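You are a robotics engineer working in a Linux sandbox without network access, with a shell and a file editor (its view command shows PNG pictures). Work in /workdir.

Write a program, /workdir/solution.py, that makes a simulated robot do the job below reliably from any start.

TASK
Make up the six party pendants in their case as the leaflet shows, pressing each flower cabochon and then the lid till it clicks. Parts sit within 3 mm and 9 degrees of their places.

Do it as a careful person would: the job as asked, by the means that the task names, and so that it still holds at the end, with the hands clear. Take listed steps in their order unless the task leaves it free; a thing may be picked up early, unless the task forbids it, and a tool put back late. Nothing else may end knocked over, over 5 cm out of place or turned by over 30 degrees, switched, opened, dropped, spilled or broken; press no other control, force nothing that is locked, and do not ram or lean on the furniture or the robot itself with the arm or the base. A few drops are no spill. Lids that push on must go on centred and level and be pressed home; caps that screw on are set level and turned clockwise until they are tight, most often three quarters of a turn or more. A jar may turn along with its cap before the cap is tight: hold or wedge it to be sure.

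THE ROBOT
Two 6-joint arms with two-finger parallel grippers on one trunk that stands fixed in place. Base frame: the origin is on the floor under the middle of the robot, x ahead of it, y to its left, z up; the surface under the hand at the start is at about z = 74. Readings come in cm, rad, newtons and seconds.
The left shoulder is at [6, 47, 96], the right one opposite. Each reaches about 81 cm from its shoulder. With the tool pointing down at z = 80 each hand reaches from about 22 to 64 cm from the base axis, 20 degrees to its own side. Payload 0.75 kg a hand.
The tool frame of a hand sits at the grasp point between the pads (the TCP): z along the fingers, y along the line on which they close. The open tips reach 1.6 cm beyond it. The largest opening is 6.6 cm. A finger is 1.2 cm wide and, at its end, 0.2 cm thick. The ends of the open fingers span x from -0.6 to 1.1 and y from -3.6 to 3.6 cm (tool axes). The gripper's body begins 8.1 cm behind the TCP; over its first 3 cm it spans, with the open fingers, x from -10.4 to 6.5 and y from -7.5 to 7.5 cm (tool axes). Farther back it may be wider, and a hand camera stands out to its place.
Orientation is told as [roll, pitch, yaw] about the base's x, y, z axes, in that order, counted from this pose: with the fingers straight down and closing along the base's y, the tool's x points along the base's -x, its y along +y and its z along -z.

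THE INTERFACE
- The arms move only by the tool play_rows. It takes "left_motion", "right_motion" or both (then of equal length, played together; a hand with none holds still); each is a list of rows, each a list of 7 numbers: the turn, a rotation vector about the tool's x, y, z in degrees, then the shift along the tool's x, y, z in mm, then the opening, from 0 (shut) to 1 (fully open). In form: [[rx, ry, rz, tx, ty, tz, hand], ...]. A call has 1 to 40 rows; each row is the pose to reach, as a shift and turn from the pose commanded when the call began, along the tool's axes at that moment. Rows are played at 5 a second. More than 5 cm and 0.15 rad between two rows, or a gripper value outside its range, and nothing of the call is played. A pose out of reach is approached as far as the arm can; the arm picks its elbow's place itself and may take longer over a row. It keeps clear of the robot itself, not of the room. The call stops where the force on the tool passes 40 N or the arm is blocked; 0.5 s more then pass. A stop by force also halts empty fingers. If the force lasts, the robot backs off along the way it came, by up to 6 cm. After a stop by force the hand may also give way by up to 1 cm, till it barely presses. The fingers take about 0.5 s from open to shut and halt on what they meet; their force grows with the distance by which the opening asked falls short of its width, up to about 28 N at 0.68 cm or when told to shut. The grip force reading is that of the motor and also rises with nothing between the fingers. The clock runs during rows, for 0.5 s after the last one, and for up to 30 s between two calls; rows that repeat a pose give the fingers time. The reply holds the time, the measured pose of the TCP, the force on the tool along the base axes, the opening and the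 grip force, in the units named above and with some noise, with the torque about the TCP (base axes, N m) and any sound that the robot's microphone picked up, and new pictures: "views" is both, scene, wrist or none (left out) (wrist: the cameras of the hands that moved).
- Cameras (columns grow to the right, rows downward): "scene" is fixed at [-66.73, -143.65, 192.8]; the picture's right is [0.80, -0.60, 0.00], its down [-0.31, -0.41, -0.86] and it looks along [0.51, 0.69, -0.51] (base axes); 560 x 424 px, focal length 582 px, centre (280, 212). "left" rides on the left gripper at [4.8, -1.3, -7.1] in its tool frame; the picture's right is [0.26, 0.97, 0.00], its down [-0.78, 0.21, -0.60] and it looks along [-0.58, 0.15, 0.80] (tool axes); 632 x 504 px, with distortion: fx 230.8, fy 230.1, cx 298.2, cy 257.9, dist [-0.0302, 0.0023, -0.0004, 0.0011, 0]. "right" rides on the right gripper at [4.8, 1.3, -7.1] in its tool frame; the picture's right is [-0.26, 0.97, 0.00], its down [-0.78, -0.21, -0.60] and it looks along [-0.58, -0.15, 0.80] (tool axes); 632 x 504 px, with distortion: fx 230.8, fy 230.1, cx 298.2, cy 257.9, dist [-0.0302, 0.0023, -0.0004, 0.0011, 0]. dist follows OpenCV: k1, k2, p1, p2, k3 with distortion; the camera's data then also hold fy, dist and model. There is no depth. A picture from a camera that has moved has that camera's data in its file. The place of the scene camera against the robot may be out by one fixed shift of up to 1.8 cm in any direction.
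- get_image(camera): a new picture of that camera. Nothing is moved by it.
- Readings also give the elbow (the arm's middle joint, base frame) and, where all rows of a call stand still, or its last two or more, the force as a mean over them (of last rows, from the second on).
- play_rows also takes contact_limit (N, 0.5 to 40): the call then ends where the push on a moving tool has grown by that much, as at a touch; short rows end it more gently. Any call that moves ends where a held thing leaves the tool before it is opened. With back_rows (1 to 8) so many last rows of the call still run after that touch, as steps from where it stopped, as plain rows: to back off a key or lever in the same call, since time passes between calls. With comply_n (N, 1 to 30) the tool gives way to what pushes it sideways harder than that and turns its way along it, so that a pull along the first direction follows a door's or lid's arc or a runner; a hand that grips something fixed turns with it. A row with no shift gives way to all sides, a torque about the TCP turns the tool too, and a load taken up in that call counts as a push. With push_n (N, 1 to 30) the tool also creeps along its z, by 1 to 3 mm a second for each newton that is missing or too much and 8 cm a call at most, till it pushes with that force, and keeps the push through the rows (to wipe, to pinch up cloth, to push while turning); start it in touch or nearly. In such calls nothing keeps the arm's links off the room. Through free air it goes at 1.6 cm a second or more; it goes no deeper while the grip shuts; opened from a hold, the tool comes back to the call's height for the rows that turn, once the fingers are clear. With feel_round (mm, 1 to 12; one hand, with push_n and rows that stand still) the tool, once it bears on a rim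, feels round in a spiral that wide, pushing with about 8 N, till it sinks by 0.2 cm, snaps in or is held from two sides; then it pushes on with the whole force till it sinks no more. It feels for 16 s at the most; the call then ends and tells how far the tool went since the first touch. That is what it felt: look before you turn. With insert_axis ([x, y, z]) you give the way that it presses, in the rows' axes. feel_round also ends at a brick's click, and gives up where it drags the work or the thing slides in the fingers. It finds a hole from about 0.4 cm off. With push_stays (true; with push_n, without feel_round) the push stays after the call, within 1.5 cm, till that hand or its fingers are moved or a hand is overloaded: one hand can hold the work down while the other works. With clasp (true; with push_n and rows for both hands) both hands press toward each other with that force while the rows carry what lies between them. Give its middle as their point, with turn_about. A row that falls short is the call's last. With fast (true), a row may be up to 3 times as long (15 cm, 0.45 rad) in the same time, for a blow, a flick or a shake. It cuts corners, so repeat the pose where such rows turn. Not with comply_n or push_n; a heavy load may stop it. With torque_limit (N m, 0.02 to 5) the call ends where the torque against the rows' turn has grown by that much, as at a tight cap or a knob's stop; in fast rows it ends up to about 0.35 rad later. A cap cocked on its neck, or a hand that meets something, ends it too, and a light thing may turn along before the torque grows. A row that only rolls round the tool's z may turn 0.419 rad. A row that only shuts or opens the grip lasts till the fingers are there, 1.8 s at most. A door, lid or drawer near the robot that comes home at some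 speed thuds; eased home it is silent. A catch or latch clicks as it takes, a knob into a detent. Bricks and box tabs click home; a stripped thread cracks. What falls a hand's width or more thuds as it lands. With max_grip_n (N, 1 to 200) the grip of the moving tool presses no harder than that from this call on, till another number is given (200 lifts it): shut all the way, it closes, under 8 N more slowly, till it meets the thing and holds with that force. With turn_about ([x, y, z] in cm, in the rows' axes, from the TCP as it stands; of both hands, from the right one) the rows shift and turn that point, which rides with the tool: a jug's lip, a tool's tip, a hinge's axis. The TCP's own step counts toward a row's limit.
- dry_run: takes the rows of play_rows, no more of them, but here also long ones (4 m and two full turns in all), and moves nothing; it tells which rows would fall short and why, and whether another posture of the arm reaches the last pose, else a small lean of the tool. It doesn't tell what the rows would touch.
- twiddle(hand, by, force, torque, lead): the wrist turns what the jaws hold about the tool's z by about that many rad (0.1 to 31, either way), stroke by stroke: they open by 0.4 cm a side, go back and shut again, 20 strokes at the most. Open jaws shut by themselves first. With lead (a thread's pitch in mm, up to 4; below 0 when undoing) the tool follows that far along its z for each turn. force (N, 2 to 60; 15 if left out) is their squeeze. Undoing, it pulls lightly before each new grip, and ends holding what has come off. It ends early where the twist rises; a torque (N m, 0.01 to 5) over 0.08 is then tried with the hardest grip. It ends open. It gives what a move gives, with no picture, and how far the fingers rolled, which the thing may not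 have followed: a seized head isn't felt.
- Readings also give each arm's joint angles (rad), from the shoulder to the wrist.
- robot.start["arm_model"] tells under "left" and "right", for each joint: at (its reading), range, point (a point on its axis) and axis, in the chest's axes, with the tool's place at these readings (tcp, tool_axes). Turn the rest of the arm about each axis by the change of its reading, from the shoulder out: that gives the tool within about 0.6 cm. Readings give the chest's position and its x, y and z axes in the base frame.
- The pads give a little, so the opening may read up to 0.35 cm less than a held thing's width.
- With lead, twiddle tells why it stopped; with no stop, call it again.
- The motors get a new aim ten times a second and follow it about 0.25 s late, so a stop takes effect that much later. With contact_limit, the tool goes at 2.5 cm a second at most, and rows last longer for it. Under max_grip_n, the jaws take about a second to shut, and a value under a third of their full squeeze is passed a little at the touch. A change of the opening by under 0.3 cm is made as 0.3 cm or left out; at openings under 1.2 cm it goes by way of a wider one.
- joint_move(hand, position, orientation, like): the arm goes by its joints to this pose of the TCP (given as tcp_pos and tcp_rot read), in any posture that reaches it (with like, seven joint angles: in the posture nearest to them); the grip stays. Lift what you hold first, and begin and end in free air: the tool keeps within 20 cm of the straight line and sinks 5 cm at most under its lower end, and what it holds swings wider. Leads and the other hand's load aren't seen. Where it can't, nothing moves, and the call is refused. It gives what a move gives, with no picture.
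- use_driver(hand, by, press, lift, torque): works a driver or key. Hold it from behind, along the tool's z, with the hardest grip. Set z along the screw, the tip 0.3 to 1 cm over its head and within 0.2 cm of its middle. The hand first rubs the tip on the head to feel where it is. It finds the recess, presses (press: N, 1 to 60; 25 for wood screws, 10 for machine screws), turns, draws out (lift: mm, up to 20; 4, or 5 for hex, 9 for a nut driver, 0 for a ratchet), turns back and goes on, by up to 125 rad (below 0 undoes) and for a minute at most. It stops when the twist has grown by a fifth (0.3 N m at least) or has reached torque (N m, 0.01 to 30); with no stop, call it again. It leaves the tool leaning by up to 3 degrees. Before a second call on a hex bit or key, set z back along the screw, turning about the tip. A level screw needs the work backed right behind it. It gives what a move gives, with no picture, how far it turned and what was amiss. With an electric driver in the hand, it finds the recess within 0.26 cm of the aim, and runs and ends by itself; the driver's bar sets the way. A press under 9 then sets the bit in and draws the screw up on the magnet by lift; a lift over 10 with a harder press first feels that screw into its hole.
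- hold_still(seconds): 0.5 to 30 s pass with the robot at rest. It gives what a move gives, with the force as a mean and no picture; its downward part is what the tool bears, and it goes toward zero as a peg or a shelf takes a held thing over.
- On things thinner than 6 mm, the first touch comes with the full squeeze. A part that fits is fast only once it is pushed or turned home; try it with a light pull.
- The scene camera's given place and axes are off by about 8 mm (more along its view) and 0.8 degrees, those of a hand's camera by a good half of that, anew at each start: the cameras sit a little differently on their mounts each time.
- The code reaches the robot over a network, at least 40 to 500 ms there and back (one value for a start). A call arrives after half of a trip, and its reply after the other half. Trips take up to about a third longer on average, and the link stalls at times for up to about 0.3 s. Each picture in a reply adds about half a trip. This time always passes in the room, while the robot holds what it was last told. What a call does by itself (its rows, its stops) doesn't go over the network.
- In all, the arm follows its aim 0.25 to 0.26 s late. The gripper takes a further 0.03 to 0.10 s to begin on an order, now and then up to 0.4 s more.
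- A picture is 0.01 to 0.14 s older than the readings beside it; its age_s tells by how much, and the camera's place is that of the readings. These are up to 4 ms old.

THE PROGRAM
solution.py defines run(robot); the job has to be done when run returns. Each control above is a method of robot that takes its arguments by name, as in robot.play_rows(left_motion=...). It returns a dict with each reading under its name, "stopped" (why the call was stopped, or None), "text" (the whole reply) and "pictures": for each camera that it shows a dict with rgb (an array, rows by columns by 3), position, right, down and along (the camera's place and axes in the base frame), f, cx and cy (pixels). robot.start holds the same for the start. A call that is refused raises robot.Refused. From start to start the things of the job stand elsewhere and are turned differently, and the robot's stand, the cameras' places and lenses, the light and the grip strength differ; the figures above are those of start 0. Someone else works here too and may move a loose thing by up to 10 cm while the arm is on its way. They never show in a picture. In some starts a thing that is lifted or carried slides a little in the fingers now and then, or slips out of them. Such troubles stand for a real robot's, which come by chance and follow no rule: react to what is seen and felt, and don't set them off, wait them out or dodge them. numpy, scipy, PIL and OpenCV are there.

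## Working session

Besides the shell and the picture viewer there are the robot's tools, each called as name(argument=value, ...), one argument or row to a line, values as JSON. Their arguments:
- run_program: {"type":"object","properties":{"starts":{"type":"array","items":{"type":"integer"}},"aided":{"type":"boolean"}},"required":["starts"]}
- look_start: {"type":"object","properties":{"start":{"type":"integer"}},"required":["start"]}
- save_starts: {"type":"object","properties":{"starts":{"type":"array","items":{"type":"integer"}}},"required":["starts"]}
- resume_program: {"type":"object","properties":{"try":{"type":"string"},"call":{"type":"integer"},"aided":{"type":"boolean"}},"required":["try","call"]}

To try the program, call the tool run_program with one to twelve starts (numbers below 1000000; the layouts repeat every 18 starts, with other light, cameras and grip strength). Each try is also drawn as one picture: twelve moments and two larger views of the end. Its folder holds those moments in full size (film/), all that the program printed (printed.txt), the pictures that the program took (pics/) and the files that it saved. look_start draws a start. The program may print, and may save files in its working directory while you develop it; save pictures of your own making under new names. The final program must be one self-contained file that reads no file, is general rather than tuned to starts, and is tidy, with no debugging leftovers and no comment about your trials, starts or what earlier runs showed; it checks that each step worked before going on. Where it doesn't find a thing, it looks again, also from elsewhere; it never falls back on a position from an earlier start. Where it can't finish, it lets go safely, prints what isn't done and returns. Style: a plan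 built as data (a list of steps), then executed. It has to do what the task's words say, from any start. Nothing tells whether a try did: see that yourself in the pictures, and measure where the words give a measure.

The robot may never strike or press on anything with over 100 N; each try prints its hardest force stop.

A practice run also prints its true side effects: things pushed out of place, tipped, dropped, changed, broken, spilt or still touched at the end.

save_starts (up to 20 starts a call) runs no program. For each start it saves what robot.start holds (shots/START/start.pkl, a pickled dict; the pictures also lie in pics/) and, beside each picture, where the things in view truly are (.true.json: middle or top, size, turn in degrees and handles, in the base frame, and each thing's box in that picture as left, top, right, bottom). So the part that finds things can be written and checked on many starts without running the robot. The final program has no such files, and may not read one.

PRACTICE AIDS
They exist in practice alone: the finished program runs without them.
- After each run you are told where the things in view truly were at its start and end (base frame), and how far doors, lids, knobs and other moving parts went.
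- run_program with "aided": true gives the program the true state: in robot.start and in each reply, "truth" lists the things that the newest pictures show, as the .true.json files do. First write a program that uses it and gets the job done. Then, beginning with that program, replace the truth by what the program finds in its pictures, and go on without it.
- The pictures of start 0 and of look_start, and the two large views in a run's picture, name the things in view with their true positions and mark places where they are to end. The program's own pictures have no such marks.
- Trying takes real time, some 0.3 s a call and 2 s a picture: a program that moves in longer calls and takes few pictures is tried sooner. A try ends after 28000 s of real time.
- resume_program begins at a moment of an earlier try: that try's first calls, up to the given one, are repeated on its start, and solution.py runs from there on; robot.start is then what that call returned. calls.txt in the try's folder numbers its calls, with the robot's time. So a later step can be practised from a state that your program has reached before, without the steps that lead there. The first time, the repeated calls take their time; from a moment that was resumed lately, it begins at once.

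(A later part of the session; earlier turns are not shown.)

View /workdir/runs/031_start2009/film.png

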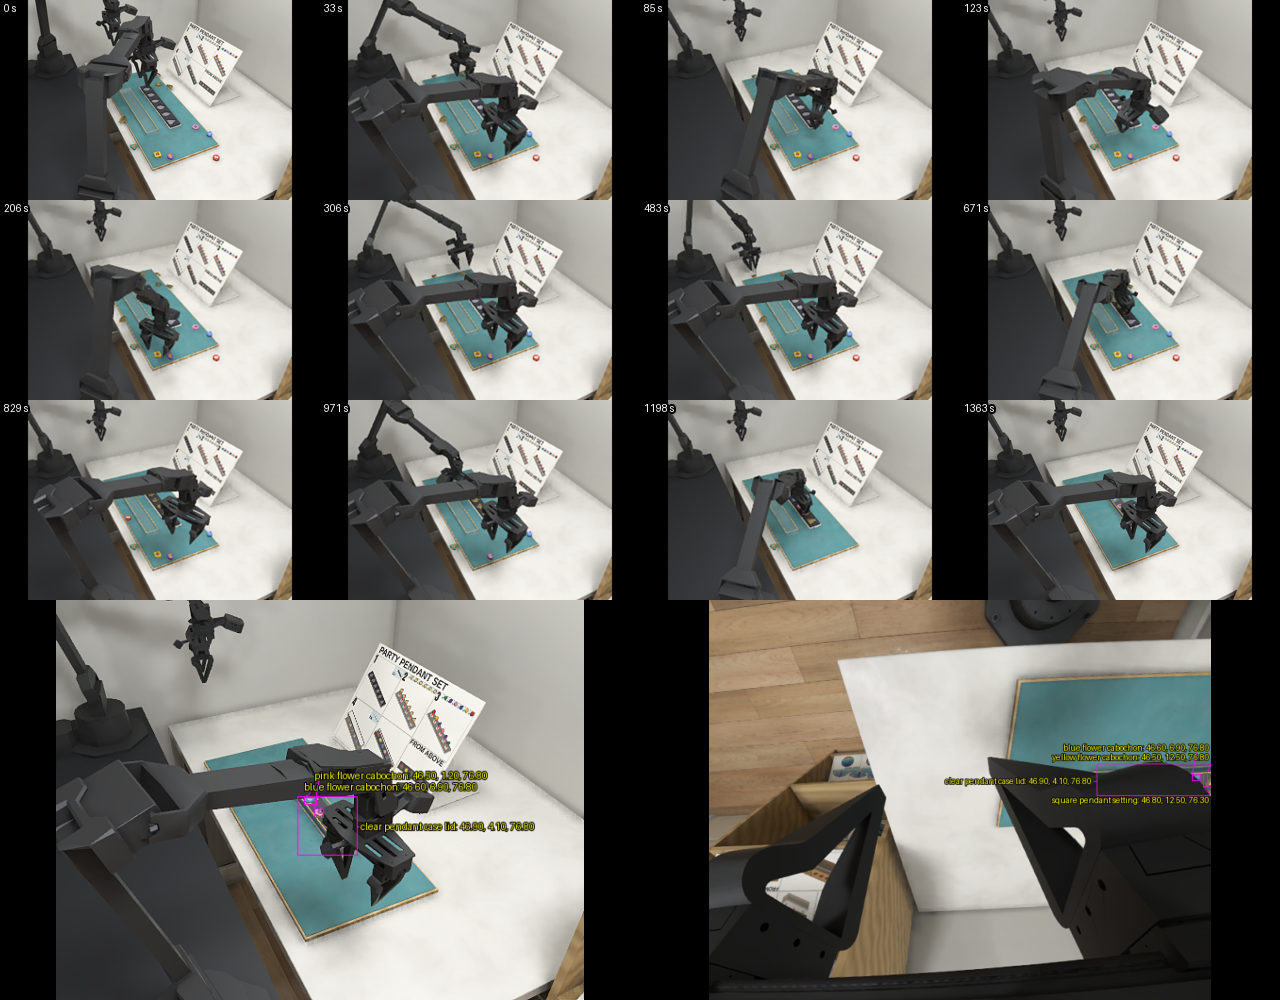

